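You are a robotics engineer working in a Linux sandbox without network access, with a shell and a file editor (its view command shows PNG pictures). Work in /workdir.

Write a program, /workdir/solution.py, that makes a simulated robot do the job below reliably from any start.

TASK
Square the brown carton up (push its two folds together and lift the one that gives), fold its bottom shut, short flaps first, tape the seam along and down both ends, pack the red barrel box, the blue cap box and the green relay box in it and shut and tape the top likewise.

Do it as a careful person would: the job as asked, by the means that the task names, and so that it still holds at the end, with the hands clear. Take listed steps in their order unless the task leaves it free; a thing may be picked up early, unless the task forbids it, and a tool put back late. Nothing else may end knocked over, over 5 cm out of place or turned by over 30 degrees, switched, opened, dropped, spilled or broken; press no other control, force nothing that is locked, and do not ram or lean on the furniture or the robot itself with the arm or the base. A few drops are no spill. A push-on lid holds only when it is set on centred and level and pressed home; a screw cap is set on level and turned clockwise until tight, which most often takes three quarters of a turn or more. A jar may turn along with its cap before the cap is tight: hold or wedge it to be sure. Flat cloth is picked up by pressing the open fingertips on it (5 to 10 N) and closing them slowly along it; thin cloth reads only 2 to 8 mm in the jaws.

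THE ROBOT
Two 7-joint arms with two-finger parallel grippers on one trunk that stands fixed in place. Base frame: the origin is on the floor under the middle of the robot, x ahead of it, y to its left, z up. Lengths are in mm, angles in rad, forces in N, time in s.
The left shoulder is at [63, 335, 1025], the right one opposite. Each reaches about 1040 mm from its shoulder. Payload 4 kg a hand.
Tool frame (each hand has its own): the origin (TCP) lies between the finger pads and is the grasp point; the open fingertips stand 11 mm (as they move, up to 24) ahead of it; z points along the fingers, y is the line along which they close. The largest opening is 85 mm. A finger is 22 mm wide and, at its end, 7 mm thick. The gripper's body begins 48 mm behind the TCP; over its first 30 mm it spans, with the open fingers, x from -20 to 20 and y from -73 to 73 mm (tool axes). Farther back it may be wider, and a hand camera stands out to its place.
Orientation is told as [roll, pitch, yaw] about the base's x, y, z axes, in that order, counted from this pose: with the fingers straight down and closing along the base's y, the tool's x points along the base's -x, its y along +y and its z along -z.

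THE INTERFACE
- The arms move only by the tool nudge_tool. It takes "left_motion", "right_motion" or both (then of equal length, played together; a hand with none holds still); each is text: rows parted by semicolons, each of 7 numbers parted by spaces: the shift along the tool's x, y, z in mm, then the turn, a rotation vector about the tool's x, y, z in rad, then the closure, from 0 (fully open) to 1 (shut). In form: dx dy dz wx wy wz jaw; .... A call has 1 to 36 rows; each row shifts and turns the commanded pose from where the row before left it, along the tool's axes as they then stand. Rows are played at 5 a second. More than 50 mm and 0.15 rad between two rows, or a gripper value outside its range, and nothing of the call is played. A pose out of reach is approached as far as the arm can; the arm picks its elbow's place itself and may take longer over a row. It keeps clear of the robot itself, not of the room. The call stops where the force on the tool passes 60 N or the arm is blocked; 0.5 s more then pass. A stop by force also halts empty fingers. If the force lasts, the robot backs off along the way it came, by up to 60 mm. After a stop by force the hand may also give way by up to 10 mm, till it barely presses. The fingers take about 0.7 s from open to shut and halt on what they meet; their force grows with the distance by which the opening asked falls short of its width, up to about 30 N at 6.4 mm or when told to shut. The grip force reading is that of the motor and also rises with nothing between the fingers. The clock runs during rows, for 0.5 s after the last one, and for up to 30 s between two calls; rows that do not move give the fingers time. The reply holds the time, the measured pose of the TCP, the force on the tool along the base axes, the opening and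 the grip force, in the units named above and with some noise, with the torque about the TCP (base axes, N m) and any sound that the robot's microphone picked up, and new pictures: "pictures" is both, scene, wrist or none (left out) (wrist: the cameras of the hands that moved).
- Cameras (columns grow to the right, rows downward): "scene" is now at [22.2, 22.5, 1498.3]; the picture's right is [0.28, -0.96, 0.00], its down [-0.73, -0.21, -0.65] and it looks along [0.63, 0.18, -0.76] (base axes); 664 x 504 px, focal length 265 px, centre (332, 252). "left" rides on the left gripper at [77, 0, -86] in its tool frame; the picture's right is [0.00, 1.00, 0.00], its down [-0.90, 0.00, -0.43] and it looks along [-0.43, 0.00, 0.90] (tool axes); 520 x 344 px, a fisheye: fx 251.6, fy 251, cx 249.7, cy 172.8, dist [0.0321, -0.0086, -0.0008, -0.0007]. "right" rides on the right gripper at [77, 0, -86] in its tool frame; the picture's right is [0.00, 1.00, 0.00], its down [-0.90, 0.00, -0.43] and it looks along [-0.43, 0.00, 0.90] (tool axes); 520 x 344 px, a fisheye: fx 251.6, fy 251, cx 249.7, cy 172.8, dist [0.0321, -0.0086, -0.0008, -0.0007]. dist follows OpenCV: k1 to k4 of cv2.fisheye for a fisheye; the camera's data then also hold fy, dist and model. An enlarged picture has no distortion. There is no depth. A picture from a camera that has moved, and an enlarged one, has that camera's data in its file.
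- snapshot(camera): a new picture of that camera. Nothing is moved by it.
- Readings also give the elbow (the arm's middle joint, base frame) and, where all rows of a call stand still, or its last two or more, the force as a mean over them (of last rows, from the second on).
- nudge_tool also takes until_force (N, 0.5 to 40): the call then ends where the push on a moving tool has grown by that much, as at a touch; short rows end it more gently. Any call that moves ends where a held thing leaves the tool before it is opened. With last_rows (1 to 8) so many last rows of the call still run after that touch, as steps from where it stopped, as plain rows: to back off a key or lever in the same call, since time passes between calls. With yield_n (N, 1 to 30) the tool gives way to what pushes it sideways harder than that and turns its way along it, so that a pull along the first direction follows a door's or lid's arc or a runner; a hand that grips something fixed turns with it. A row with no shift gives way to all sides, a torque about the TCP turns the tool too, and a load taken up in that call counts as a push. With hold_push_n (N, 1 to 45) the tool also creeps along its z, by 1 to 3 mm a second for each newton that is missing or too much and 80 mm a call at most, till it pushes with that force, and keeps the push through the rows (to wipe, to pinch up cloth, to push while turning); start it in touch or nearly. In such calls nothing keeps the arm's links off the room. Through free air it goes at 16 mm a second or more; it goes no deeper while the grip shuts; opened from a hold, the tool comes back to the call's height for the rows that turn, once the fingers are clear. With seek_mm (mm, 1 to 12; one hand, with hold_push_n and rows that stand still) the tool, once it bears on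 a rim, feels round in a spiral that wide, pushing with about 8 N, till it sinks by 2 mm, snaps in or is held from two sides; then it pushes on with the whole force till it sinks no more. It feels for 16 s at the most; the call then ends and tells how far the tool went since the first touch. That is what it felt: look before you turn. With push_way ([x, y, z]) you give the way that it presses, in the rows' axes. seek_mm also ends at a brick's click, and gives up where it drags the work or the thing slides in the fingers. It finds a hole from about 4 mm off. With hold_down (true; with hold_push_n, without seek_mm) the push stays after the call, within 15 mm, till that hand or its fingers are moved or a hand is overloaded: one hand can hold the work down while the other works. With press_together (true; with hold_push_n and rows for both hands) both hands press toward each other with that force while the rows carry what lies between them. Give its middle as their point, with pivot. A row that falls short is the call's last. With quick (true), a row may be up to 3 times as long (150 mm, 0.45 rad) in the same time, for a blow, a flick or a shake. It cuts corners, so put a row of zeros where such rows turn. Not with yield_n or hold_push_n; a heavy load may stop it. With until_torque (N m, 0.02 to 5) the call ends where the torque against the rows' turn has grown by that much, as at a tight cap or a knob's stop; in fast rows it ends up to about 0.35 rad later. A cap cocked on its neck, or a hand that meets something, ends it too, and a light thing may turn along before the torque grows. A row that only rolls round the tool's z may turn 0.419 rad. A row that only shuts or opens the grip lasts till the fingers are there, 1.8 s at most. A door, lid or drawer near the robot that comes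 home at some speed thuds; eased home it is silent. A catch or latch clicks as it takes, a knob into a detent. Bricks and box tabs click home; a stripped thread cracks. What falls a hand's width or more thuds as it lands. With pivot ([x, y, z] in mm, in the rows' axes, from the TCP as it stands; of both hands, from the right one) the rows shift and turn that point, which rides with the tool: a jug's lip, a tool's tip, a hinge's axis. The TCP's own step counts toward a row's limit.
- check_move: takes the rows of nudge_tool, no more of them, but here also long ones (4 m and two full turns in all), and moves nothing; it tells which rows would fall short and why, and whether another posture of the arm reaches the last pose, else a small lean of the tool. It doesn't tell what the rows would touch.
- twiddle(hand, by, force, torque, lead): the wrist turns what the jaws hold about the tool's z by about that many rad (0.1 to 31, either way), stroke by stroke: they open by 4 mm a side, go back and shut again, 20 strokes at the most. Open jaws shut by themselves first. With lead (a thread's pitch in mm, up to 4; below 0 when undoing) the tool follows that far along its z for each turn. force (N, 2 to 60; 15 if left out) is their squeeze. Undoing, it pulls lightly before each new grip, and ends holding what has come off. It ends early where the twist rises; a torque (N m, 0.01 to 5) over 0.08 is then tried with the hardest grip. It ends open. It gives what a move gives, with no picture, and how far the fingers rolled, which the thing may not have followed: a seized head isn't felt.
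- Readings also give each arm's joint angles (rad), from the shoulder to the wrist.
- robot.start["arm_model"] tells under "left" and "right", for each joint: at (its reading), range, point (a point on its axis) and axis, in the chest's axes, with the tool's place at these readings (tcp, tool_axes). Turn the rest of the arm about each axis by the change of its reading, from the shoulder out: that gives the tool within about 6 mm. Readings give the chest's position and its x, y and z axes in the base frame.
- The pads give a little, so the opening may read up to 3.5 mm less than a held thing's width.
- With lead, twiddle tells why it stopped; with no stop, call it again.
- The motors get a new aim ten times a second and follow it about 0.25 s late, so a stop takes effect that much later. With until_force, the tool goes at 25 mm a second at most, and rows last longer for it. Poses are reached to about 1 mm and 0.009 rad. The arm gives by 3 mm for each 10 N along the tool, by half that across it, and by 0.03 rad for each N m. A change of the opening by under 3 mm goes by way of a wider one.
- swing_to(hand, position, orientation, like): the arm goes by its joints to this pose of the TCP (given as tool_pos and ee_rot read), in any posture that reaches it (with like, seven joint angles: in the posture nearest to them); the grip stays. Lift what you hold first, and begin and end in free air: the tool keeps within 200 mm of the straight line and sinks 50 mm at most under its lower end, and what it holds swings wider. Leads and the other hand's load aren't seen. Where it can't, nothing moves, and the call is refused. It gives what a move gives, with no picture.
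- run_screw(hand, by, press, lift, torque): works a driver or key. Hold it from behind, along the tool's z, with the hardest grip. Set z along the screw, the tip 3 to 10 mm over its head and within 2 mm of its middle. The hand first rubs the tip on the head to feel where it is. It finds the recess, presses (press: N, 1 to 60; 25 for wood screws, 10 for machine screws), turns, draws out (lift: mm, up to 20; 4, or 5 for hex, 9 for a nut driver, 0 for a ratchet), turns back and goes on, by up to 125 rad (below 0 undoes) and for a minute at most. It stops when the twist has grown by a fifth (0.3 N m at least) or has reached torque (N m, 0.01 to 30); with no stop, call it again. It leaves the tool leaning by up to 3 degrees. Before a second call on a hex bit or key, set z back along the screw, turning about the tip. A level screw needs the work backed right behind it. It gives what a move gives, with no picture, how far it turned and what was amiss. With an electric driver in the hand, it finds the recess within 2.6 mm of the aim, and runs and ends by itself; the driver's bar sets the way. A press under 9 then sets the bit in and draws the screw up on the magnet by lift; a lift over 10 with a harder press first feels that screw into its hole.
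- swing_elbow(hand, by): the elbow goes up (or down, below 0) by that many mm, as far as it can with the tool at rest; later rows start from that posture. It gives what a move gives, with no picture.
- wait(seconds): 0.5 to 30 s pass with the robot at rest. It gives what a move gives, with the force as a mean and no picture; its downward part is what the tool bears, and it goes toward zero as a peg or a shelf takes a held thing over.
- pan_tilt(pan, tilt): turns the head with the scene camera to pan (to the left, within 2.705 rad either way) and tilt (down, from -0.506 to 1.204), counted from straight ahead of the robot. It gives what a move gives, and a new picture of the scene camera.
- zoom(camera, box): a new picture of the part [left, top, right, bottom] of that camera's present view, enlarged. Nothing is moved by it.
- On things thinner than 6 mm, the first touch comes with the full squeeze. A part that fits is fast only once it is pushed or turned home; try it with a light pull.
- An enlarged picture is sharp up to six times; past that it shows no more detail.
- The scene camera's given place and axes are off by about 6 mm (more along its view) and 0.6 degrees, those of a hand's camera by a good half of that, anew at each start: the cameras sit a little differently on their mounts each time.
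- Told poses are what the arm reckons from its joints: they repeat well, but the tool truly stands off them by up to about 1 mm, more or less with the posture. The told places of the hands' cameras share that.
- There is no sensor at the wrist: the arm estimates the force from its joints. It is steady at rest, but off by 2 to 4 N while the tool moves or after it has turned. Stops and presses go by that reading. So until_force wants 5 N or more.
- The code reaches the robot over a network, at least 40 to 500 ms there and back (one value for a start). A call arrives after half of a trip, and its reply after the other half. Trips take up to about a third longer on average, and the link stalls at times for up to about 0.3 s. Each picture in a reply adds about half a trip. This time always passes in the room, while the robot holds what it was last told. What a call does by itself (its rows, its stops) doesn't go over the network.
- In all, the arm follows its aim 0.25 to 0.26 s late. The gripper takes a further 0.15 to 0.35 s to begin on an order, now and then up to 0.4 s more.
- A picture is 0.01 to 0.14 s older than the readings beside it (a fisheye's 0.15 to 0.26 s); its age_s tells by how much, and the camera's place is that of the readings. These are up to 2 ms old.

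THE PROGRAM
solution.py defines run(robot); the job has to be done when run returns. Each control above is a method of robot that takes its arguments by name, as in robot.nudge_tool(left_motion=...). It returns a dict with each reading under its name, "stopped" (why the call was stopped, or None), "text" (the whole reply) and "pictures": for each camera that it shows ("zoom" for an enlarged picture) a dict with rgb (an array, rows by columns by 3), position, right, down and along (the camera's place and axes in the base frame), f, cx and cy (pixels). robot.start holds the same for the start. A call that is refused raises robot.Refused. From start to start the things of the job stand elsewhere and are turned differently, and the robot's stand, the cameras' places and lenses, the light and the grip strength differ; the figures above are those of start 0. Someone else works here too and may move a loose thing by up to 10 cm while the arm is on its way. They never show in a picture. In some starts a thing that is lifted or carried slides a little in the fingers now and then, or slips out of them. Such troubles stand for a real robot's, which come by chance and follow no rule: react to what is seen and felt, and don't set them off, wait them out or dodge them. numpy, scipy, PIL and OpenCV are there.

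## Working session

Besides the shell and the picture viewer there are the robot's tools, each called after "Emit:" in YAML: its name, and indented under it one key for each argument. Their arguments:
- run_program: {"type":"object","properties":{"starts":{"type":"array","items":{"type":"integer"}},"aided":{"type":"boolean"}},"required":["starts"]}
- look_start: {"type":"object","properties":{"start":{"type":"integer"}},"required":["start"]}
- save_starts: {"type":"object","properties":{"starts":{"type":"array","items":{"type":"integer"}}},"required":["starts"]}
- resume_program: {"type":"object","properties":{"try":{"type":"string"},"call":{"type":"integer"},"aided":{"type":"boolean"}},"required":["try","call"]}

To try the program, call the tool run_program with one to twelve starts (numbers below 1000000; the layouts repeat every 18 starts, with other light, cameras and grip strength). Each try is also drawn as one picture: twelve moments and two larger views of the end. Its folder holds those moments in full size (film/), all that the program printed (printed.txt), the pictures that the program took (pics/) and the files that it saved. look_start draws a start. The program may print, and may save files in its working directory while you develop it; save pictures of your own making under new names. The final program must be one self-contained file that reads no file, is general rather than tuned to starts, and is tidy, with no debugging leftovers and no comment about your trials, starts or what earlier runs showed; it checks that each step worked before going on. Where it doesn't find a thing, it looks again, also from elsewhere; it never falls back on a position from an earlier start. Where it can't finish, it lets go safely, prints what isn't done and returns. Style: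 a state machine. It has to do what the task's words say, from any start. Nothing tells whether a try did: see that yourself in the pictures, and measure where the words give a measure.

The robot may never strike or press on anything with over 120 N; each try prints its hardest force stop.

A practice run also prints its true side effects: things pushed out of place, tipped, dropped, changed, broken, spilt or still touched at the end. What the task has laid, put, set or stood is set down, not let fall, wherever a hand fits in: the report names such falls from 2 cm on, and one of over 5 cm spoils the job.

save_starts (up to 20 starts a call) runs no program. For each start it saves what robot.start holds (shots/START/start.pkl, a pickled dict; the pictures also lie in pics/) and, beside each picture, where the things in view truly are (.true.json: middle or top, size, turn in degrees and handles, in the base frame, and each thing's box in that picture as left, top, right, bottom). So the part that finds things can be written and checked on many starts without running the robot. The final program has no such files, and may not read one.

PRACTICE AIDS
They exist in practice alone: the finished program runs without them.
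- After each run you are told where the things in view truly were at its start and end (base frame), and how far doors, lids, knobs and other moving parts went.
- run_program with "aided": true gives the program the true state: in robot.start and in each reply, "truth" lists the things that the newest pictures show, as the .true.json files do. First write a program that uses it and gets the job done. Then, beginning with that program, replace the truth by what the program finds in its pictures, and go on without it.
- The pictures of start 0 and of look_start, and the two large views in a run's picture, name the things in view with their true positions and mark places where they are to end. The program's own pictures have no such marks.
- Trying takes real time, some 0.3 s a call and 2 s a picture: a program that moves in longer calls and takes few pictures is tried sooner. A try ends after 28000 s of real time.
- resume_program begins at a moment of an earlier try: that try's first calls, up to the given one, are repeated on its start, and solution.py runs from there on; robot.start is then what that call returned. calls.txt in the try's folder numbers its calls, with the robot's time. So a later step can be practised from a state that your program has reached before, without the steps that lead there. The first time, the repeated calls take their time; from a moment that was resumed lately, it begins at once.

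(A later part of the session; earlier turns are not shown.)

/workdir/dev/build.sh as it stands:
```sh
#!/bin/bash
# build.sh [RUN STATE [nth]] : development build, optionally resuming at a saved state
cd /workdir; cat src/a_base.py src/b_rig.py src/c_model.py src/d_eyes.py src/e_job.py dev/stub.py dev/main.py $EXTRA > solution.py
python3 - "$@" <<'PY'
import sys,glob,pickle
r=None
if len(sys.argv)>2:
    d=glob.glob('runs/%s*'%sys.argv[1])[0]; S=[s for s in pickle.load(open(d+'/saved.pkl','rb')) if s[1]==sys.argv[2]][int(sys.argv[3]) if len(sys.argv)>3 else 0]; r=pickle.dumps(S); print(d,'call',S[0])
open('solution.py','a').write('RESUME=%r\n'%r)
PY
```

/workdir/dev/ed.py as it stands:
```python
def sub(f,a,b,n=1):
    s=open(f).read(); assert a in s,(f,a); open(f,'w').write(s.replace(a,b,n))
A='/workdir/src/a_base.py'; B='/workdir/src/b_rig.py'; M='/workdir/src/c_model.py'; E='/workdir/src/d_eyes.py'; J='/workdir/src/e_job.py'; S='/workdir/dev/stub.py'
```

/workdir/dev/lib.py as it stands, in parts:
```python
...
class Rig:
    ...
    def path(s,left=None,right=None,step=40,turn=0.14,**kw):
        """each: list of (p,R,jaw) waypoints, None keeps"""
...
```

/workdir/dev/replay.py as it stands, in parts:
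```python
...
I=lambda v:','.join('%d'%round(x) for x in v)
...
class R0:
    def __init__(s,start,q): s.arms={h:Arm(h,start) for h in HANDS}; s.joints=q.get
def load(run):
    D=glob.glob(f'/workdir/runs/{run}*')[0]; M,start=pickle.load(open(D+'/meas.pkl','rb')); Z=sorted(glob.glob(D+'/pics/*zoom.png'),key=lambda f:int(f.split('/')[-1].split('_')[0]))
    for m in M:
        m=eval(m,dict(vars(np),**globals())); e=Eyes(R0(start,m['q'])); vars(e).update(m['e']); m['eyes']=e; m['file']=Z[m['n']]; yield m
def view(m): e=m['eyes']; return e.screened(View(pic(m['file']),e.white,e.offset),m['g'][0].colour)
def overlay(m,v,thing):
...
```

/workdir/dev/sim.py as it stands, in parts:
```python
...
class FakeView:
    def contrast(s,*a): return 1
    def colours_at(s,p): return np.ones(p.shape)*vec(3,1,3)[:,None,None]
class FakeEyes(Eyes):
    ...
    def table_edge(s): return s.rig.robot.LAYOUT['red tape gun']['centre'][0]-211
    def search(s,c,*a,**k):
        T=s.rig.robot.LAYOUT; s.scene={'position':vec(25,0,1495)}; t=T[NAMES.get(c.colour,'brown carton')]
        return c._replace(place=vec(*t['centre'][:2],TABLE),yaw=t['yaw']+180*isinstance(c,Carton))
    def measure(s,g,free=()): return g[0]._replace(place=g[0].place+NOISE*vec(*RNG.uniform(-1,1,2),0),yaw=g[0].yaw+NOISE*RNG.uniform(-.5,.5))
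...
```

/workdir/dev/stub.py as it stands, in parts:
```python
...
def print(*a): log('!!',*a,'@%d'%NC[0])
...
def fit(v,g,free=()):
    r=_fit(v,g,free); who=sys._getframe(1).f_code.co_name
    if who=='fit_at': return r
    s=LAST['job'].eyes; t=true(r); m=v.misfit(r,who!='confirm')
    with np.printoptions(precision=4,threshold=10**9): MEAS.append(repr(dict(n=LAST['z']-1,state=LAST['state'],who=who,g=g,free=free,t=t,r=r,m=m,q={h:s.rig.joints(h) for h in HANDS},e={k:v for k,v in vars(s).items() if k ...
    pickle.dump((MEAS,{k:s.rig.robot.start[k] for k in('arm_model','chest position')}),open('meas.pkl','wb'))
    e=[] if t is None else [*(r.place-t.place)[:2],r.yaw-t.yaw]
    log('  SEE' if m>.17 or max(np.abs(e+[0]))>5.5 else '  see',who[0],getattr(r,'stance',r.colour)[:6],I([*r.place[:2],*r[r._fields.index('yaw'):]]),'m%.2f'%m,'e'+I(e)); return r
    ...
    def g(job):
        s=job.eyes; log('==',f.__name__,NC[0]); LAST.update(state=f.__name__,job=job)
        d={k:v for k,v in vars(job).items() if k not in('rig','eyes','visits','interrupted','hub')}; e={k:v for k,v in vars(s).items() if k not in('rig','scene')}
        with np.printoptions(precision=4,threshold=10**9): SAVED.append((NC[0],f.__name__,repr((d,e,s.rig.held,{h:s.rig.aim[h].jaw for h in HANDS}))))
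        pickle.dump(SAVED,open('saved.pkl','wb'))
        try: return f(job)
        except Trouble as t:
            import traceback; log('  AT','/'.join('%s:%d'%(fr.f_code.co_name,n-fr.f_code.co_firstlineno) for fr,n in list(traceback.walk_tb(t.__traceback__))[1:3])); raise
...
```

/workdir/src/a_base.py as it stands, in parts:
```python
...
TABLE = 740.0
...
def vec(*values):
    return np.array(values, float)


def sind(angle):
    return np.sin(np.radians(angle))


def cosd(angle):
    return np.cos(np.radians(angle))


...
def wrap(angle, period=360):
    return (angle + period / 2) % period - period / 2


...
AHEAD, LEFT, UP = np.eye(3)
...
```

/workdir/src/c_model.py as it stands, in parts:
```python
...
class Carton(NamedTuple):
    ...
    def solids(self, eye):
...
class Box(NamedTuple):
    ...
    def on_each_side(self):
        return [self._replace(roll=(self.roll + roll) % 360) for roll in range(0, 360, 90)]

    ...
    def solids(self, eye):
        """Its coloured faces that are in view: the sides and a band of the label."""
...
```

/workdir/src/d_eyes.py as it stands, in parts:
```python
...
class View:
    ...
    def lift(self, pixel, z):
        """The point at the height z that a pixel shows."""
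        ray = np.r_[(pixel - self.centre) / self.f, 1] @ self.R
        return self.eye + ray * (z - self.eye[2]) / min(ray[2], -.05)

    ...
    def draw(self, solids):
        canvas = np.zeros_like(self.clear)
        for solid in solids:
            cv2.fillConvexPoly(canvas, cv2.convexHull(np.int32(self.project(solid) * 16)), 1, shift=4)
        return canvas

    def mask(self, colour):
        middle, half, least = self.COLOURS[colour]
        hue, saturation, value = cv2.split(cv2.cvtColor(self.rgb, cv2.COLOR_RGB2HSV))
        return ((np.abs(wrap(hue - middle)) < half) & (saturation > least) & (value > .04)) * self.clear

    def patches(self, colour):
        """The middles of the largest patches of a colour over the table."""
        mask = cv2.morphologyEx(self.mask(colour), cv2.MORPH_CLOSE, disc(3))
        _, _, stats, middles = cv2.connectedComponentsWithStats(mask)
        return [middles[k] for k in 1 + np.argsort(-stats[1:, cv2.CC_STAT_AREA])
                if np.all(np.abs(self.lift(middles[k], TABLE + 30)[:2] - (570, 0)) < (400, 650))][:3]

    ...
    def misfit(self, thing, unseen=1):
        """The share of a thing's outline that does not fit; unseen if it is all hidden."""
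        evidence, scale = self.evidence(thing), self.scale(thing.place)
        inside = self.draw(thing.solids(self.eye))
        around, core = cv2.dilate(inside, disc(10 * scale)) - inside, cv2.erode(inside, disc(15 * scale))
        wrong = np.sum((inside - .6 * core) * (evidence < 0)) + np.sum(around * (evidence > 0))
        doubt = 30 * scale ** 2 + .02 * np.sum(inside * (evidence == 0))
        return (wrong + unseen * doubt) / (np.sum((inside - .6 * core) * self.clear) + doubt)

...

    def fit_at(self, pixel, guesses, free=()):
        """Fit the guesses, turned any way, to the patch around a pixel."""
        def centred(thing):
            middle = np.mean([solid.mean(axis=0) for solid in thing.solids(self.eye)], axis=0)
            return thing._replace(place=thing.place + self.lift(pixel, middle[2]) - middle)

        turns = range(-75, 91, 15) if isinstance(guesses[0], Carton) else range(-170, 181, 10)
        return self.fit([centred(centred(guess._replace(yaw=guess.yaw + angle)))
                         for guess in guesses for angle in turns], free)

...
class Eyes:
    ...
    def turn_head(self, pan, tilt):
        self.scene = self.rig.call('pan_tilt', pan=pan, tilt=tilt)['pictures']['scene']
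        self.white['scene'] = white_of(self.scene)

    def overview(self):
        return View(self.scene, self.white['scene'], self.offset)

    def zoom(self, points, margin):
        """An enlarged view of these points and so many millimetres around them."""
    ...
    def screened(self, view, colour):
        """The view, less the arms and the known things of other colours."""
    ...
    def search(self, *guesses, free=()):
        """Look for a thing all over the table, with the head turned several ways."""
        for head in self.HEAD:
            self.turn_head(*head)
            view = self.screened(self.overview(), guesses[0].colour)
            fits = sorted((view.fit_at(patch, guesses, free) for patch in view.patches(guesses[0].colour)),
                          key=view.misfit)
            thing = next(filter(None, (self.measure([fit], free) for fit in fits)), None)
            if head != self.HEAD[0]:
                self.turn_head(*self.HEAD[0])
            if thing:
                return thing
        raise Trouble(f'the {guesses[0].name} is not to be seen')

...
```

```bash
cd /workdir; python3 - <<'EOF'
import sys; sys.path.insert(0,'/workdir/dev')
from ed import *
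s=open(E).read(); a=s.index("    def fit_at("); b=s.index("    def contrast(")
s=s[:a]+'''    def fit_near(self, spot, radius, guesses, free=()):
        """Fit the guesses, turned any way, to what has their colour within a radius of a spot."""
        def middle_of(mask):
            moments = cv2.moments(mask)
            return self.lift(vec(moments['m10'], moments['m01']) / max(moments['m00'], 1), spot[2])

        def centred(thing):
            thing = thing._replace(place=vec(*spot[:2], thing.place[2]))
            return thing._replace(place=thing.place + middle - middle_of(self.draw(thing.solids(self.eye))))

        ring = spot + radius * np.array([(cosd(a), sind(a), 0) for a in range(0, 360, 30)])
        middle = middle_of(self.mask(guesses[0].colour) & self.draw([ring]))
        turns = range(-75, 91, 15) if isinstance(guesses[0], Carton) else range(-170, 181, 10)
        return self.fit([centred(guess._replace(yaw=guess.yaw + angle)) for guess in guesses for angle in turns], free)

'''+s[b:]
a=s.index("    def search("); b=s.index("            if head != self.HEAD[0]:")
s=s[:a]+'''    def examine(self, spot, guesses, free):
        """The thing that lies turned any way near a spot, or None."""
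        radius = 1.2 * np.linalg.norm(np.vstack(guesses[0].solids(spot)) - guesses[0].place, axis=1).max() + 20
        view = self.screened(self.zoom(spot[None], radius), guesses[0].colour)
        thing = view.fit_near(spot, radius, guesses, free)
        return self.measure([thing], free) if view.misfit(thing) < 2 * self.WORST_FIT else None

    def search(self, *guesses, free=()):
        """Look for a thing all over the table, with the head turned several ways."""
        for head in self.HEAD:
            self.turn_head(*head)
            spots = self.screened(self.overview(), guesses[0].colour).patches(guesses[0].colour)
            thing = next(filter(None, (self.examine(spot, guesses, free) for spot in spots)), None)
'''+s[b:]
open(E,'w').write(s)
sub(E,"""        return [middles[k] for k in 1 + np.argsort(-stats[1:, cv2.CC_STAT_AREA])
                if np.all(np.abs(self.lift(middles[k], TABLE + 30)[:2] - (570, 0)) < (400, 650))][:3]""","""        spots = [self.lift(middles[k], TABLE + 30) for k in 1 + np.argsort(-stats[1:, cv2.CC_STAT_AREA])]
        return [spot for spot in spots if 180 < spot[0] < 980 and -570 < spot[1] < 620][:3]""")
sub(E,'"""The middles of the largest patches of a colour over the table."""','"""Where the largest patches of a colour lie on the table."""')
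sub(S,"who=='fit_at'","who=='fit_near'")
EOF
dev/build.sh; cd dev; python3 - <<'EOF'
from replay import *
import time
L=list(load('046_start3'))
for m in L:
    c=m['r']
    if m['t'] is None or m['m']>.3 or isinstance(c,Carton) and m['state'] not in('survey','true_up'): continue
    v=view(m); t0=time.time(); g=c._replace(yaw=c.yaw+47,place=TABLE*UP); G=g.on_each_side() if isinstance(c,Box) else [g]; spot=c.place+(10,-10,30)
    radius = 1.2 * np.linalg.norm(np.vstack(g.solids(spot)) - g.place, axis=1).max() + 20
    r=v.fit_near(spot,radius,G); print(c.colour[:5],I([*(r.place-c.place)[:2],wrap(r.yaw-c.yaw),r[3]]),'m%.2f %.1fs'%(v.misfit(r),time.time()-t0),end=' | ')
print([round(float(view(m).misfit(m['r'])),2) for m in L if m['state']=='fold_long'])
EOF
```

```text
Traceback (most recent call last):
  File "<stdin>", line 3, in <module>
  File "/workdir/dev/replay.py", line 12, in load
    m=eval(m,dict(vars(np),**globals())); e=Eyes(R0(start,m['q'])); vars(e).update(m['e']); m['eyes']=e; m['file']=Z[m['n']]; yield m
                                            ~~~~^^^^^^^^^^^^^^^^^^
  File "<string>", line 138, in __init__
AttributeError: 'R0' object has no attribute 'reply'
```

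```bash
cd /workdir/dev; sed -i "s/s.joints=q.get/s.joints=q.get; s.reply={'pictures':{}}/; s/View(pic(m\['file'\]),e.white,e.offset)/View(pic(m['file']),e.white['scene'] if isinstance(e.white,dict) else e.white,e.offset)/" replay.py; python3 - <<'EOF'
from replay import *
import time
L=list(load('046_start3'))
for m in L:
    c=m['r']
    if m['t'] is None or m['m']>.3 or isinstance(c,Carton) and m['state'] not in('survey','true_up'): continue
    v=view(m); t0=time.time(); g=c._replace(yaw=c.yaw+47,place=TABLE*UP); G=g.on_each_side() if isinstance(c,Box) else [g]; spot=c.place+(10,-10,30)
    radius = 1.2 * np.linalg.norm(np.vstack(g.solids(spot)) - g.place, axis=1).max() + 20
    r=v.fit_near(spot,radius,G); print(c.colour[:5],I([*(r.place-c.place)[:2],wrap(r.yaw-c.yaw),r[3]]),'m%.2f %.1fs'%(v.misfit(r),time.time()-t0),end=' | ')
print([round(float(view(m).misfit(m['r'])),2) for m in L if m['state']=='fold_long'])
EOF
```

```text
brown 0,0,0,88 m0.04 0.2s | brown 0,0,0,88 m0.05 0.2s | Traceback (most recent call last):
  File "<stdin>", line 9, in <module>
IndexError: tuple index out of range
```

```bash
cd /workdir/dev; python3 - <<'EOF'
from replay import *
import time
L=list(load('046_start3'))
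for m in L:
    c=m['r']
    if m['t'] is None or m['m']>.3 or isinstance(c,Carton) and m['state'] not in('true_up',): continue
    v=view(m); t0=time.time(); g=c._replace(yaw=c.yaw+47,place=TABLE*UP); G=g.on_each_side() if isinstance(c,Box) else [g]; spot=c.place+(10,-10,30)
    radius = 1.2 * np.linalg.norm(np.vstack(g.solids(spot)) - g.place, axis=1).max() + 20
    r=v.fit_near(spot,radius,G); print(c.colour[:5],I([*(r.place-c.place)[:2],wrap(r.yaw-c.yaw),r[-1]]),'m%.2f %.1fs'%(v.misfit(r),time.time()-t0),end=' | ')
print([round(float(view(m).misfit(m['r'])),2) for m in L if m['state']=='fold_long'])
EOF
```

```text
orang 0,0,0,0 m0.11 0.3s | brown 0,0,0,0 m0.03 0.3s | brown 0,0,0,0 m0.03 0.3s | brown 0,0,0,0 m0.07 0.3s | orang 0,0,0,0 m0.11 0.3s | orang 0,0,0,0 m0.10 0.3s | red 0,0,0,0 m0.11 0.3s | green 0,0,0,0 m0.11 0.3s | blue 0,0,1,0 m0.09 0.3s | red 0,0,0,0 m0.11 0.4s | green 0,0,0,0 m0.12 0.3s | blue 0,0,0,0 m0.09 0.3s | green 0,0,0,0 m0.09 0.3s | blue 0,0,0,0 m0.09 0.3s | blue 0,0,0,0 m0.09 0.3s | orang 0,0,0,0 m0.11 0.3s | orang 0,0,0,0 m0.10 0.3s | [0.11, 0.11, 0.12, 0.08, 0.19, 0.19, 0.19, 0.1]
```

```bash
cd /workdir; sed -i 's/inside - .6 \* core/inside - .8 * core/g' src/d_eyes.py; dev/build.sh
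```

```text
(no output)
```

Emit:
run_program:
  starts: [1,2,7,10,4,0]
  aided: true

```text
start 1: the program ran to its end; ended at 2949 s after 1138 calls; force stops 0; side effects: none; picture: runs/047_start1/film.png
truly, at the start (base frame, mm): brown carton middle [529.0, 109.0, 742.0], turned -77.0 degrees; red barrel box middle [394.0, 294.0, 755.0], turned 75.0 degrees; brown carton inside top [488.0, 100.0, 818.0], turned -77.0 degrees; blue cap box middle [565.0, 398.0, 758.0], turned -170.0 degrees; green relay box middle [695.0, 322.0, 756.0], turned 142.0 degrees; brown carton back bottom flap middle [478.0, -56.0, 751.0], turned to 0.0 degrees (shut 90.0, open 0.0); brown carton front bottom flap middle [445.0, 90.0, 742.0], turned to 0.0 degrees (shut 90.0, open 0.0); brown carton left bottom flap middle [441.0, 125.0, 748.0], turned to 0.0 degrees (shut 90.0, open 0.0); brown carton back wall middle [562.0, -37.0, 751.0], turned to 178.0 degrees (shut 90.0, open 0.0); brown carton left wall middle [521.0, 143.0, 748.0], turned to 2.0 degrees (shut 90.0, open 0.0); brown carton back top flap middle [647.0, -18.0, 751.0], turned to 0.0 degrees (shut 90.0, open 0.0); brown carton front top flap middle [613.0, 128.0, 742.0], turned to 0.0 degrees (shut 90.0, open 0.0); brown carton left top flap middle [602.0, 161.0, 748.0], turned to 0.0 degrees (shut 90.0, open 0.0)
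truly, at the end (base frame, mm): brown carton middle [399.0, -15.0, 790.0], turned 14.0 degrees; red barrel box middle [387.0, -95.0, 762.0], turned -75.0 degrees; brown carton inside top [417.0, -89.0, 748.0], turned 14.0 degrees; blue cap box middle [453.0, -83.0, 765.0], turned 105.0 degrees; green relay box middle [426.0, -123.0, 795.0], turned 105.0 degrees; brown carton back top flap middle [429.0, -126.0, 838.0], turned to 90.3 degrees (shut 90.0, open 0.0); red tape gun middle [508.0, -376.0, 769.0], turned 10.0 degrees; brown carton back wall middle [438.0, -163.0, 790.0], turned to 91.2 degrees (shut 90.0, open 0.0); brown carton left top flap middle [347.0, -106.0, 834.0], turned to 90.0 degrees (shut 90.0, open 0.0); brown carton right top flap middle [491.0, -72.0, 834.0], turned to 90.0 degrees (shut 90.0, open 0.0); brown carton front top flap middle [408.0, -52.0, 838.0], turned to 90.3 degrees (shut 90.0, open 0.0); brown carton left wall middle [310.0, -116.0, 790.0], turned to 88.8 degrees (shut 90.0, open 0.0); brown carton back bottom flap middle [429.0, -126.0, 742.0], turned to 90.0 degrees (shut 90.0, open 0.0); brown carton right wall middle [528.0, -63.0, 790.0], turned to 88.8 degrees (shut 90.0, open 0.0); brown carton left bottom flap middle [347.0, -106.0, 745.0], turned to 89.7 degrees (shut 90.0, open 0.0); wide-bore barrel middle [500.0, -610.0, 752.0], turned -90.0 degrees
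truly, parts that move: brown carton back bottom flap turns from 90 (shut) to 0 (open) degrees: 0 at the start, -0.1 to 90.4 on the way, 90 at the end; brown carton front bottom flap turns from 90 (shut) to 0 (open) degrees: 0 at the start, -0.3 to 90.6 on the way, 90 at the end; brown carton left bottom flap turns from 90 (shut) to 0 (open) degrees: 0 at the start, -0.3 to 148.9 on the way, 89.7 at the end; brown carton back wall turns from 90 (shut) to 0 (open) degrees: 178 at the start, 45.2 to 178 on the way, 91.2 at the end; brown carton left wall turns from 90 (shut) to 0 (open) degrees: 2 at the start, 2 to 134.9 on the way, 88.8 at the end; brown carton back top flap turns from 90 (shut) to 0 (open) degrees: 0 at the start, -0.2 to 90.3 on the way, 90.3 at the end; brown carton front top flap turns from 90 (shut) to 0 (open) degrees: 0 at the start, -2.2 to 90.3 on the way, 90.3 at the end; brown carton left top flap turns from 90 (shut) to 0 (open) degrees: 0 at the start, 0 to 126.4 on the way, 90 at the end

start 2: the program ran to its end; ended at 1294 s after 534 calls; force stops 0; side effects: none; picture: runs/047_start2/film.png
truly, at the start (base frame, mm): brown carton middle [609.0, 67.0, 742.0], turned -90.0 degrees; red barrel box middle [492.0, 369.0, 755.0], turned 170.0 degrees; brown carton inside top [566.0, 67.0, 818.0], turned -90.0 degrees; blue cap box middle [788.0, 323.0, 758.0], turned -32.0 degrees; green relay box middle [647.0, 330.0, 756.0], turned 145.0 degrees; brown carton back bottom flap middle [521.0, -83.0, 751.0], turned to 0.0 degrees (shut 90.0, open 0.0); brown carton back wall middle [607.0, -83.0, 751.0], turned to 178.0 degrees (shut 90.0, open 0.0); brown carton back top flap middle [694.0, -84.0, 751.0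], turned to 0.0 degrees (shut 90.0, open 0.0); brown carton front bottom flap middle [522.0, 67.0, 742.0], turned to 0.0 degrees (shut 90.0, open 0.0); brown carton left bottom flap middle [526.0, 102.0, 748.0], turned to 0.0 degrees (shut 90.0, open 0.0); brown carton left wall middle [609.0, 102.0, 748.0], turned to 2.0 degrees (shut 90.0, open 0.0); brown carton front top flap middle [695.0, 66.0, 742.0], turned to 0.0 degrees (shut 90.0, open 0.0); brown carton left top flap middle [691.0, 101.0, 748.0], turned to 0.0 degrees (shut 90.0, open 0.0); red tape gun middle [609.0, -331.0, 769.0], turned 10.0 degrees; leaflet middle [919.0, 10.0, 873.0], turned -90.0 degrees
truly, at the end (base frame, mm): brown carton middle [529.0, 39.0, 790.0], turned -2.0 degrees; red barrel box middle [495.0, -38.0, 762.0], turned 89.0 degrees; brown carton inside top [526.0, -38.0, 748.0], turned -2.0 degrees; blue cap box middle [534.0, -60.0, 795.0], turned -89.0 degrees; green relay box middle [560.0, -41.0, 763.0], turned 89.0 degrees; red tape gun middle [612.0, -329.0, 769.0], turned 11.0 degrees; brown carton back top flap middle [529.0, -77.0, 838.0], turned to 90.2 degrees (shut 90.0, open 0.0); brown carton back wall middle [527.0, -115.0, 790.0], turned to 91.6 degrees (shut 90.0, open 0.0); brown carton left top flap middle [455.0, -34.0, 834.0], turned to 90.0 degrees (shut 90.0, open 0.0); wide-bore barrel middle [600.0, -560.0, 752.0], turned -90.0 degrees; brown carton left wall middle [416.0, -34.0, 790.0], turned to 88.4 degrees (shut 90.0, open 0.0); brown carton right top flap middle [602.0, -41.0, 834.0], turned to 90.0 degrees (shut 90.0, open 0.0); brown carton front top flap middle [528.0, 1.0, 838.0], turned to 90.3 degrees (shut 90.0, open 0.0)
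truly, parts that move: brown carton back bottom flap turns from 90 (shut) to 0 (open) degrees: 0 at the start, 0 to 90.4 on the way, 90 at the end; brown carton back wall turns from 90 (shut) to 0 (open) degrees: 178 at the start, 45 to 178 on the way, 91.6 at the end; brown carton back top flap turns from 90 (shut) to 0 (open) degrees: 0 at the start, -0.9 to 90.3 on the way, 90.2 at the end; brown carton front bottom flap turns from 90 (shut) to 0 (open) degrees: 0 at the start, 0 to 90.4 on the way, 90 at the end; brown carton left bottom flap turns from 90 (shut) to 0 (open) degrees: 0 at the start, -0.3 to 147.2 on the way, 89.7 at the end; brown carton left wall turns from 90 (shut) to 0 (open) degrees: 2 at the start, 2 to 135 on the way, 88.4 at the end; brown carton front top flap turns from 90 (shut) to 0 (open) degrees: 0 at the start, -2.9 to 90.3 on the way, 90.3 at the end; brown carton left top flap turns from 90 (shut) to 0 (open) degrees: 0 at the start, 0 to 125.6 on the way, 90 at the end

start 7: the program ran to its end; ended at 1112 s after 539 calls; force stops 0; side effects: none; picture: runs/047_start7/film.png
truly, at the start (base frame, mm): brown carton middle [490.0, -68.0, 742.0], turned -98.0 degrees; red barrel box middle [333.0, 208.0, 755.0], turned 59.0 degrees; brown carton inside top [448.0, -62.0, 818.0], turned -98.0 degrees; blue cap box middle [597.0, 111.0, 758.0], turned -18.0 degrees; green relay box middle [452.0, 251.0, 756.0], turned -124.0 degrees; brown carton back wall middle [469.0, -216.0, 751.0], turned to 178.0 degrees (shut 90.0, open 0.0); brown carton back top flap middle [555.0, -228.0, 751.0], turned to 0.0 degrees (shut 90.0, open 0.0); brown carton front top flap middle [575.0, -79.0, 742.0], turned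 to 0.0 degrees (shut 90.0, open 0.0); brown carton back bottom flap middle [384.0, -204.0, 751.0], turned to 0.0 degrees (shut 90.0, open 0.0); brown carton left wall middle [494.0, -33.0, 748.0], turned to 2.0 degrees (shut 90.0, open 0.0); brown carton left top flap middle [576.0, -44.0, 748.0], turned to 0.0 degrees (shut 90.0, open 0.0); brown carton front bottom flap middle [404.0, -56.0, 742.0], turned to 0.0 degrees (shut 90.0, open 0.0); brown carton left bottom flap middle [413.0, -22.0, 748.0], turned to 0.0 degrees (shut 90.0, open 0.0); leaflet middle [791.0, -39.0, 873.0], turned -85.0 degrees; red tape gun middle [459.0, -431.0, 769.0], turned 10.0 degrees
truly, at the end (base frame, mm): brown carton middle [327.0, 41.0, 790.0], turned 20.0 degrees; red barrel box middle [323.0, -43.0, 762.0], turned -69.0 degrees; brown carton inside top [353.0, -31.0, 748.0], turned 20.0 degrees; blue cap box middle [354.0, -64.0, 795.0], turned -70.0 degrees; green relay box middle [385.0, -20.0, 764.0], turned 111.0 degrees; brown carton back top flap middle [378.0, -102.0, 876.0], turned to 1.5 degrees (shut 90.0, open 0.0); red tape gun middle [460.0, -425.0, 769.0], turned 11.0 degrees; brown carton front top flap middle [327.0, 41.0, 876.0], turned to 0.2 degrees (shut 90.0, open 0.0); brown carton back wall middle [378.0, -103.0, 790.0], turned to 89.7 degrees (shut 90.0, open 0.0); brown carton left top flap middle [282.0, -57.0, 843.0], turned to 76.0 degrees (shut 90.0, open 0.0); brown carton right top flap middle [423.0, -5.0, 844.0], turned to 75.0 degrees (shut 90.0, open 0.0)
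truly, parts that move: brown carton back wall turns from 90 (shut) to 0 (open) degrees: 178 at the start, 45 to 178 on the way, 89.7 at the end; brown carton back top flap turns from 90 (shut) to 0 (open) degrees: 0 at the start, -0.7 to 3.5 on the way, 1.5 at the end; brown carton front top flap turns from 90 (shut) to 0 (open) degrees: 0 at the start, -1.7 to 1.1 on the way, 0.2 at the end; brown carton back bottom flap turns from 90 (shut) to 0 (open) degrees: 0 at the start, 0 to 90.5 on the way, 90 at the end; brown carton left wall turns from 90 (shut) to 0 (open) degrees: 2 at the start, 2 to 135 on the way, 90.3 at the end; brown carton left top flap turns from 90 (shut) to 0 (open) degrees: 0 at the start, 0 to 126.6 on the way, 76 at the end; brown carton front bottom flap turns from 90 (shut) to 0 (open) degrees: 0 at the start, -0.4 to 90.6 on the way, 90.1 at the end; brown carton left bottom flap turns from 90 (shut) to 0 (open) degrees: 0 at the start, -0.1 to 142 on the way, 89.8 at the end

start 10: the program ran to its end; ended at 709 s after 277 calls; force stops 0; side effects: none; picture: runs/047_start10/film.png
truly, at the start (base frame, mm): brown carton middle [626.0, -5.0, 742.0], turned -75.0 degrees; red barrel box middle [527.0, 199.0, 755.0], turned -140.0 degrees; brown carton inside top [586.0, -16.0, 818.0], turned -75.0 degrees; blue cap box middle [683.0, 193.0, 758.0], turned 76.0 degrees; green relay box middle [681.0, 364.0, 756.0], turned 117.0 degrees; brown carton back bottom flap middle [583.0, -172.0, 751.0], turned to 0.0 degrees (shut 90.0, open 0.0); brown carton back wall middle [666.0, -149.0, 751.0], turned to 178.0 degrees (shut 90.0, open 0.0); brown carton front bottom flap middle [543.0, -28.0, 742.0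], turned to 0.0 degrees (shut 90.0, open 0.0); brown carton left bottom flap middle [537.0, 7.0, 748.0], turned to 0.0 degrees (shut 90.0, open 0.0); brown carton left wall middle [617.0, 29.0, 748.0], turned to 2.0 degrees (shut 90.0, open 0.0); brown carton back top flap middle [749.0, -126.0, 751.0], turned to 0.0 degrees (shut 90.0, open 0.0); red tape gun middle [659.0, -381.0, 769.0], turned 10.0 degrees; brown carton front top flap middle [709.0, 18.0, 742.0], turned to 0.0 degrees (shut 90.0, open 0.0); brown carton left top flap middle [696.0, 51.0, 748.0], turned to 0.0 degrees (shut 90.0, open 0.0)
truly, at the end (base frame, mm): brown carton middle [494.0, -14.0, 864.0], turned -90.0 degrees; red barrel box middle [527.0, 199.0, 755.0], turned -140.0 degrees; brown carton inside top [571.0, -14.0, 906.0], turned -90.0 degrees; blue cap box middle [683.0, 193.0, 758.0], turned 76.0 degrees; green relay box middle [681.0, 364.0, 756.0], turned 117.0 degrees; brown carton right wall middle [571.0, -127.0, 864.0], turned to 89.3 degrees (shut 90.0, open 0.0); brown carton right bottom flap middle [571.0, -89.0, 906.0], turned to 93.9 degrees (shut 90.0, open 0.0); brown carton left wall middle [570.0, 97.0, 864.0], turned to 89.3 degrees (shut 90.0, open 0.0); brown carton front bottom flap middle [494.0, -14.0, 950.0], turned to 0.8 degrees (shut 90.0, open 0.0); brown carton left bottom flap middle [570.0, 59.0, 904.0], turned to 96.8 degrees (shut 90.0, open 0.0); brown carton right top flap middle [571.0, -127.0, 782.0], turned to 0.1 degrees (shut 90.0, open 0.0); red tape gun middle [659.0, -381.0, 769.0], turned 10.0 degrees; brown carton left top flap middle [570.0, 97.0, 782.0], turned to 0.2 degrees (shut 90.0, open 0.0); brown carton back bottom flap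 middle [647.0, -15.0, 950.0], turned to 0.3 degrees (shut 90.0, open 0.0)
truly, parts that move: brown carton back bottom flap turns from 90 (shut) to 0 (open) degrees: 0 at the start, 0 to 0.4 on the way, 0.3 at the end; brown carton back wall turns from 90 (shut) to 0 (open) degrees: 178 at the start, 45 to 178 on the way, 90.7 at the end; brown carton front bottom flap turns from 90 (shut) to 0 (open) degrees: 0 at the start, 0 to 1.1 on the way, 0.8 at the end; brown carton left bottom flap turns from 90 (shut) to 0 (open) degrees: 0 at the start, -0.7 to 159.3 on the way, 96.8 at the end; brown carton left wall turns from 90 (shut) to 0 (open) degrees: 2 at the start, 2 to 135 on the way, 89.3 at the end; brown carton back top flap turns from 90 (shut) to 0 (open) degrees: 0 at the start, 0 to 0.5 on the way, 0.4 at the end; brown carton front top flap turns from 90 (shut) to 0 (open) degrees: 0 at the start, -0.1 to 0.7 on the way, 0.4 at the end; brown carton left top flap turns from 90 (shut) to 0 (open) degrees: 0 at the start, 0 to 0.3 on the way, 0.2 at the end

start 4: the program ran to its end; ended at 1415 s after 597 calls; force stops 0; side effects: none; picture: runs/047_start4/film.png
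truly, at the start (base frame, mm): brown carton middle [535.0, 33.0, 742.0], turned -113.0 degrees; red barrel box middle [441.0, 229.0, 755.0], turned 166.0 degrees; brown carton inside top [496.0, 50.0, 818.0], turned -113.0 degrees; blue cap box middle [605.0, 215.0, 758.0], turned 99.0 degrees; green relay box middle [744.0, 297.0, 756.0], turned -71.0 degrees; brown carton back top flap middle [556.0, -138.0, 751.0], turned to 0.0 degrees (shut 90.0, open 0.0); brown carton back wall middle [477.0, -104.0, 751.0], turned to 178.0 degrees (shut 90.0, open 0.0); brown carton back bottom flap middle [397.0, -71.0, 751.0], turned to 0.0 degrees (shut 90.0, open 0.0); brown carton front top flap middle [615.0, 0.0, 742.0], turned to 0.0 degrees (shut 90.0, open 0.0); brown carton left top flap middle [625.0, 34.0, 748.0], turned to 0.0 degrees (shut 90.0, open 0.0); brown carton left wall middle [549.0, 66.0, 748.0], turned to 2.0 degrees (shut 90.0, open 0.0); brown carton left bottom flap middle [473.0, 98.0, 748.0], turned to 0.0 degrees (shut 90.0, open 0.0); brown carton front bottom flap middle [456.0, 67.0, 742.0], turned to 0.0 degrees (shut 90.0, open 0.0); leaflet middle [840.0, -31.0, 873.0], turned -83.0 degrees; red tape gun middle [559.0, -431.0, 769.0], turned 10.0 degrees
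truly, at the end (base frame, mm): brown carton middle [469.0, -11.0, 790.0], turned 7.0 degrees; red barrel box middle [446.0, -90.0, 761.0], turned 96.0 degrees; brown carton inside top [478.0, -87.0, 748.0], turned 7.0 degrees; blue cap box middle [511.0, -88.0, 765.0], turned -82.0 degrees; green relay box middle [482.0, -124.0, 795.0], turned 96.0 degrees; brown carton back top flap middle [480.0, -126.0, 838.0], turned to 90.2 degrees (shut 90.0, open 0.0); brown carton back wall middle [485.0, -164.0, 790.0], turned to 88.9 degrees (shut 90.0, open 0.0); brown carton left top flap middle [404.0, -97.0, 834.0], turned to 90.0 degrees (shut 90.0, open 0.0); red tape gun middle [559.0, -425.0, 769.0], turned 11.0 degrees; brown carton right top flap middle [550.0, -78.0, 834.0], turned to 90.0 degrees (shut 90.0, open 0.0); brown carton left wall middle [366.0, -101.0, 790.0], turned to 91.1 degrees (shut 90.0, open 0.0); brown carton front top flap middle [473.0, -49.0, 838.0], turned to 90.3 degrees (shut 90.0, open 0.0); brown carton back bottom flap middle [480.0, -126.0, 742.0], turned to 90.0 degrees (shut 90.0, open 0.0); brown carton left bottom flap middle [404.0, -97.0, 745.0], turned to 89.7 degrees (shut 90.0, open 0.0); brown carton right wall middle [588.0, -74.0, 790.0], turned to 91.1 degrees (shut 90.0, open 0.0)
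truly, parts that move: brown carton back top flap turns from 90 (shut) to 0 (open) degrees: 0 at the start, -0.5 to 90.3 on the way, 90.2 at the end; brown carton back wall turns from 90 (shut) to 0 (open) degrees: 178 at the start, 45 to 178 on the way, 88.9 at the end; brown carton back bottom flap turns from 90 (shut) to 0 (open) degrees: 0 at the start, -0.3 to 90.4 on the way, 90 at the end; brown carton front top flap turns from 90 (shut) to 0 (open) degrees: 0 at the start, -2 to 90.3 on the way, 90.3 at the end; brown carton left top flap turns from 90 (shut) to 0 (open) degrees: 0 at the start, 0 to 125.7 on the way, 90 at the end; brown carton left wall turns from 90 (shut) to 0 (open) degrees: 2 at the start, 2 to 135 on the way, 91.1 at the end; brown carton left bottom flap turns from 90 (shut) to 0 (open) degrees: 0 at the start, -0.5 to 152.4 on the way, 89.7 at the end; brown carton front bottom flap turns from 90 (shut) to 0 (open) degrees: 0 at the start, 0 to 90.5 on the way, 90 at the end

start 0: the program ran to its end; ended at 534 s after 202 calls; force stops 0; side effects: none; picture: runs/047_start0/film.png
truly, at the start (base frame, mm): brown carton middle [595.0, 85.0, 742.0], turned -90.0 degrees; red barrel box middle [557.0, 268.0, 755.0], turned 126.0 degrees; brown carton inside top [553.0, 85.0, 818.0], turned -90.0 degrees; blue cap box middle [609.0, 408.0, 758.0], turned -42.0 degrees; green relay box middle [746.0, 320.0, 756.0], turned -67.0 degrees; brown carton back bottom flap middle [509.0, -65.0, 751.0], turned to 0.0 degrees (shut 90.0, open 0.0); brown carton front bottom flap middle [509.0, 85.0, 742.0], turned to 0.0 degrees (shut 90.0, open 0.0); brown carton left bottom flap middle [513.0, 120.0, 748.0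], turned to 0.0 degrees (shut 90.0, open 0.0); brown carton left wall middle [595.0, 120.0, 748.0], turned to 2.0 degrees (shut 90.0, open 0.0); brown carton back wall middle [595.0, -65.0, 751.0], turned to 178.0 degrees (shut 90.0, open 0.0); brown carton left top flap middle [677.0, 120.0, 748.0], turned to 0.0 degrees (shut 90.0, open 0.0); brown carton front top flap middle [681.0, 85.0, 742.0], turned to 0.0 degrees (shut 90.0, open 0.0); brown carton back top flap middle [681.0, -65.0, 751.0], turned to 0.0 degrees (shut 90.0, open 0.0)
truly, at the end (base frame, mm): brown carton middle [446.0, 42.0, 864.0], turned -88.0 degrees; red barrel box middle [557.0, 268.0, 755.0], turned 126.0 degrees; brown carton inside top [523.0, 44.0, 906.0], turned -88.0 degrees; blue cap box middle [609.0, 408.0, 758.0], turned -42.0 degrees; green relay box middle [746.0, 320.0, 756.0], turned -67.0 degrees; brown carton left bottom flap middle [519.0, 115.0, 905.0], turned to 94.1 degrees (shut 90.0, open 0.0); brown carton left wall middle [520.0, 153.0, 864.0], turned to 87.8 degrees (shut 90.0, open 0.0); brown carton front bottom flap middle [447.0, 42.0, 950.0], turned to 0.2 degrees (shut 90.0, open 0.0); brown carton right wall middle [527.0, -70.0, 864.0], turned to 87.8 degrees (shut 90.0, open 0.0); brown carton left top flap middle [520.0, 153.0, 782.0], turned to 0.0 degrees (shut 90.0, open 0.0); brown carton back bottom flap middle [600.0, 42.0, 950.0], turned to 0.0 degrees (shut 90.0, open 0.0); brown carton right bottom flap middle [527.0, -32.0, 906.0], turned to 93.1 degrees (shut 90.0, open 0.0); red tape gun middle [609.0, -331.0, 769.0], turned 10.0 degrees; brown carton back wall middle [600.0, 42.0, 864.0], turned to 92.2 degrees (shut 90.0, open 0.0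); brown carton right top flap middle [527.0, -70.0, 782.0], turned to 0.0 degrees (shut 90.0, open 0.0); wide-bore barrel middle [600.0, -560.0, 752.0], turned -90.0 degrees
truly, parts that move: brown carton back bottom flap turns from 90 (shut) to 0 (open) degrees: 0 at the start, 0 to 0 on the way, 0 at the end; brown carton front bottom flap turns from 90 (shut) to 0 (open) degrees: 0 at the start, 0 to 0.3 on the way, 0.2 at the end; brown carton left bottom flap turns from 90 (shut) to 0 (open) degrees: 0 at the start, -0.3 to 155 on the way, 94.1 at the end; brown carton left wall turns from 90 (shut) to 0 (open) degrees: 2 at the start, 2 to 135 on the way, 87.8 at the end; brown carton back wall turns from 90 (shut) to 0 (open) degrees: 178 at the start, 45 to 178 on the way, 92.2 at the end; brown carton left top flap turns from 90 (shut) to 0 (open) degrees: 0 at the start, 0 to 0 on the way, 0 at the end; brown carton front top flap turns from 90 (shut) to 0 (open) degrees: 0 at the start, 0 to 0.8 on the way, 0.8 at the end; brown carton back top flap turns from 90 (shut) to 0 (open) degrees: 0 at the start, 0 to 0.4 on the way, 0.1 at the end
```

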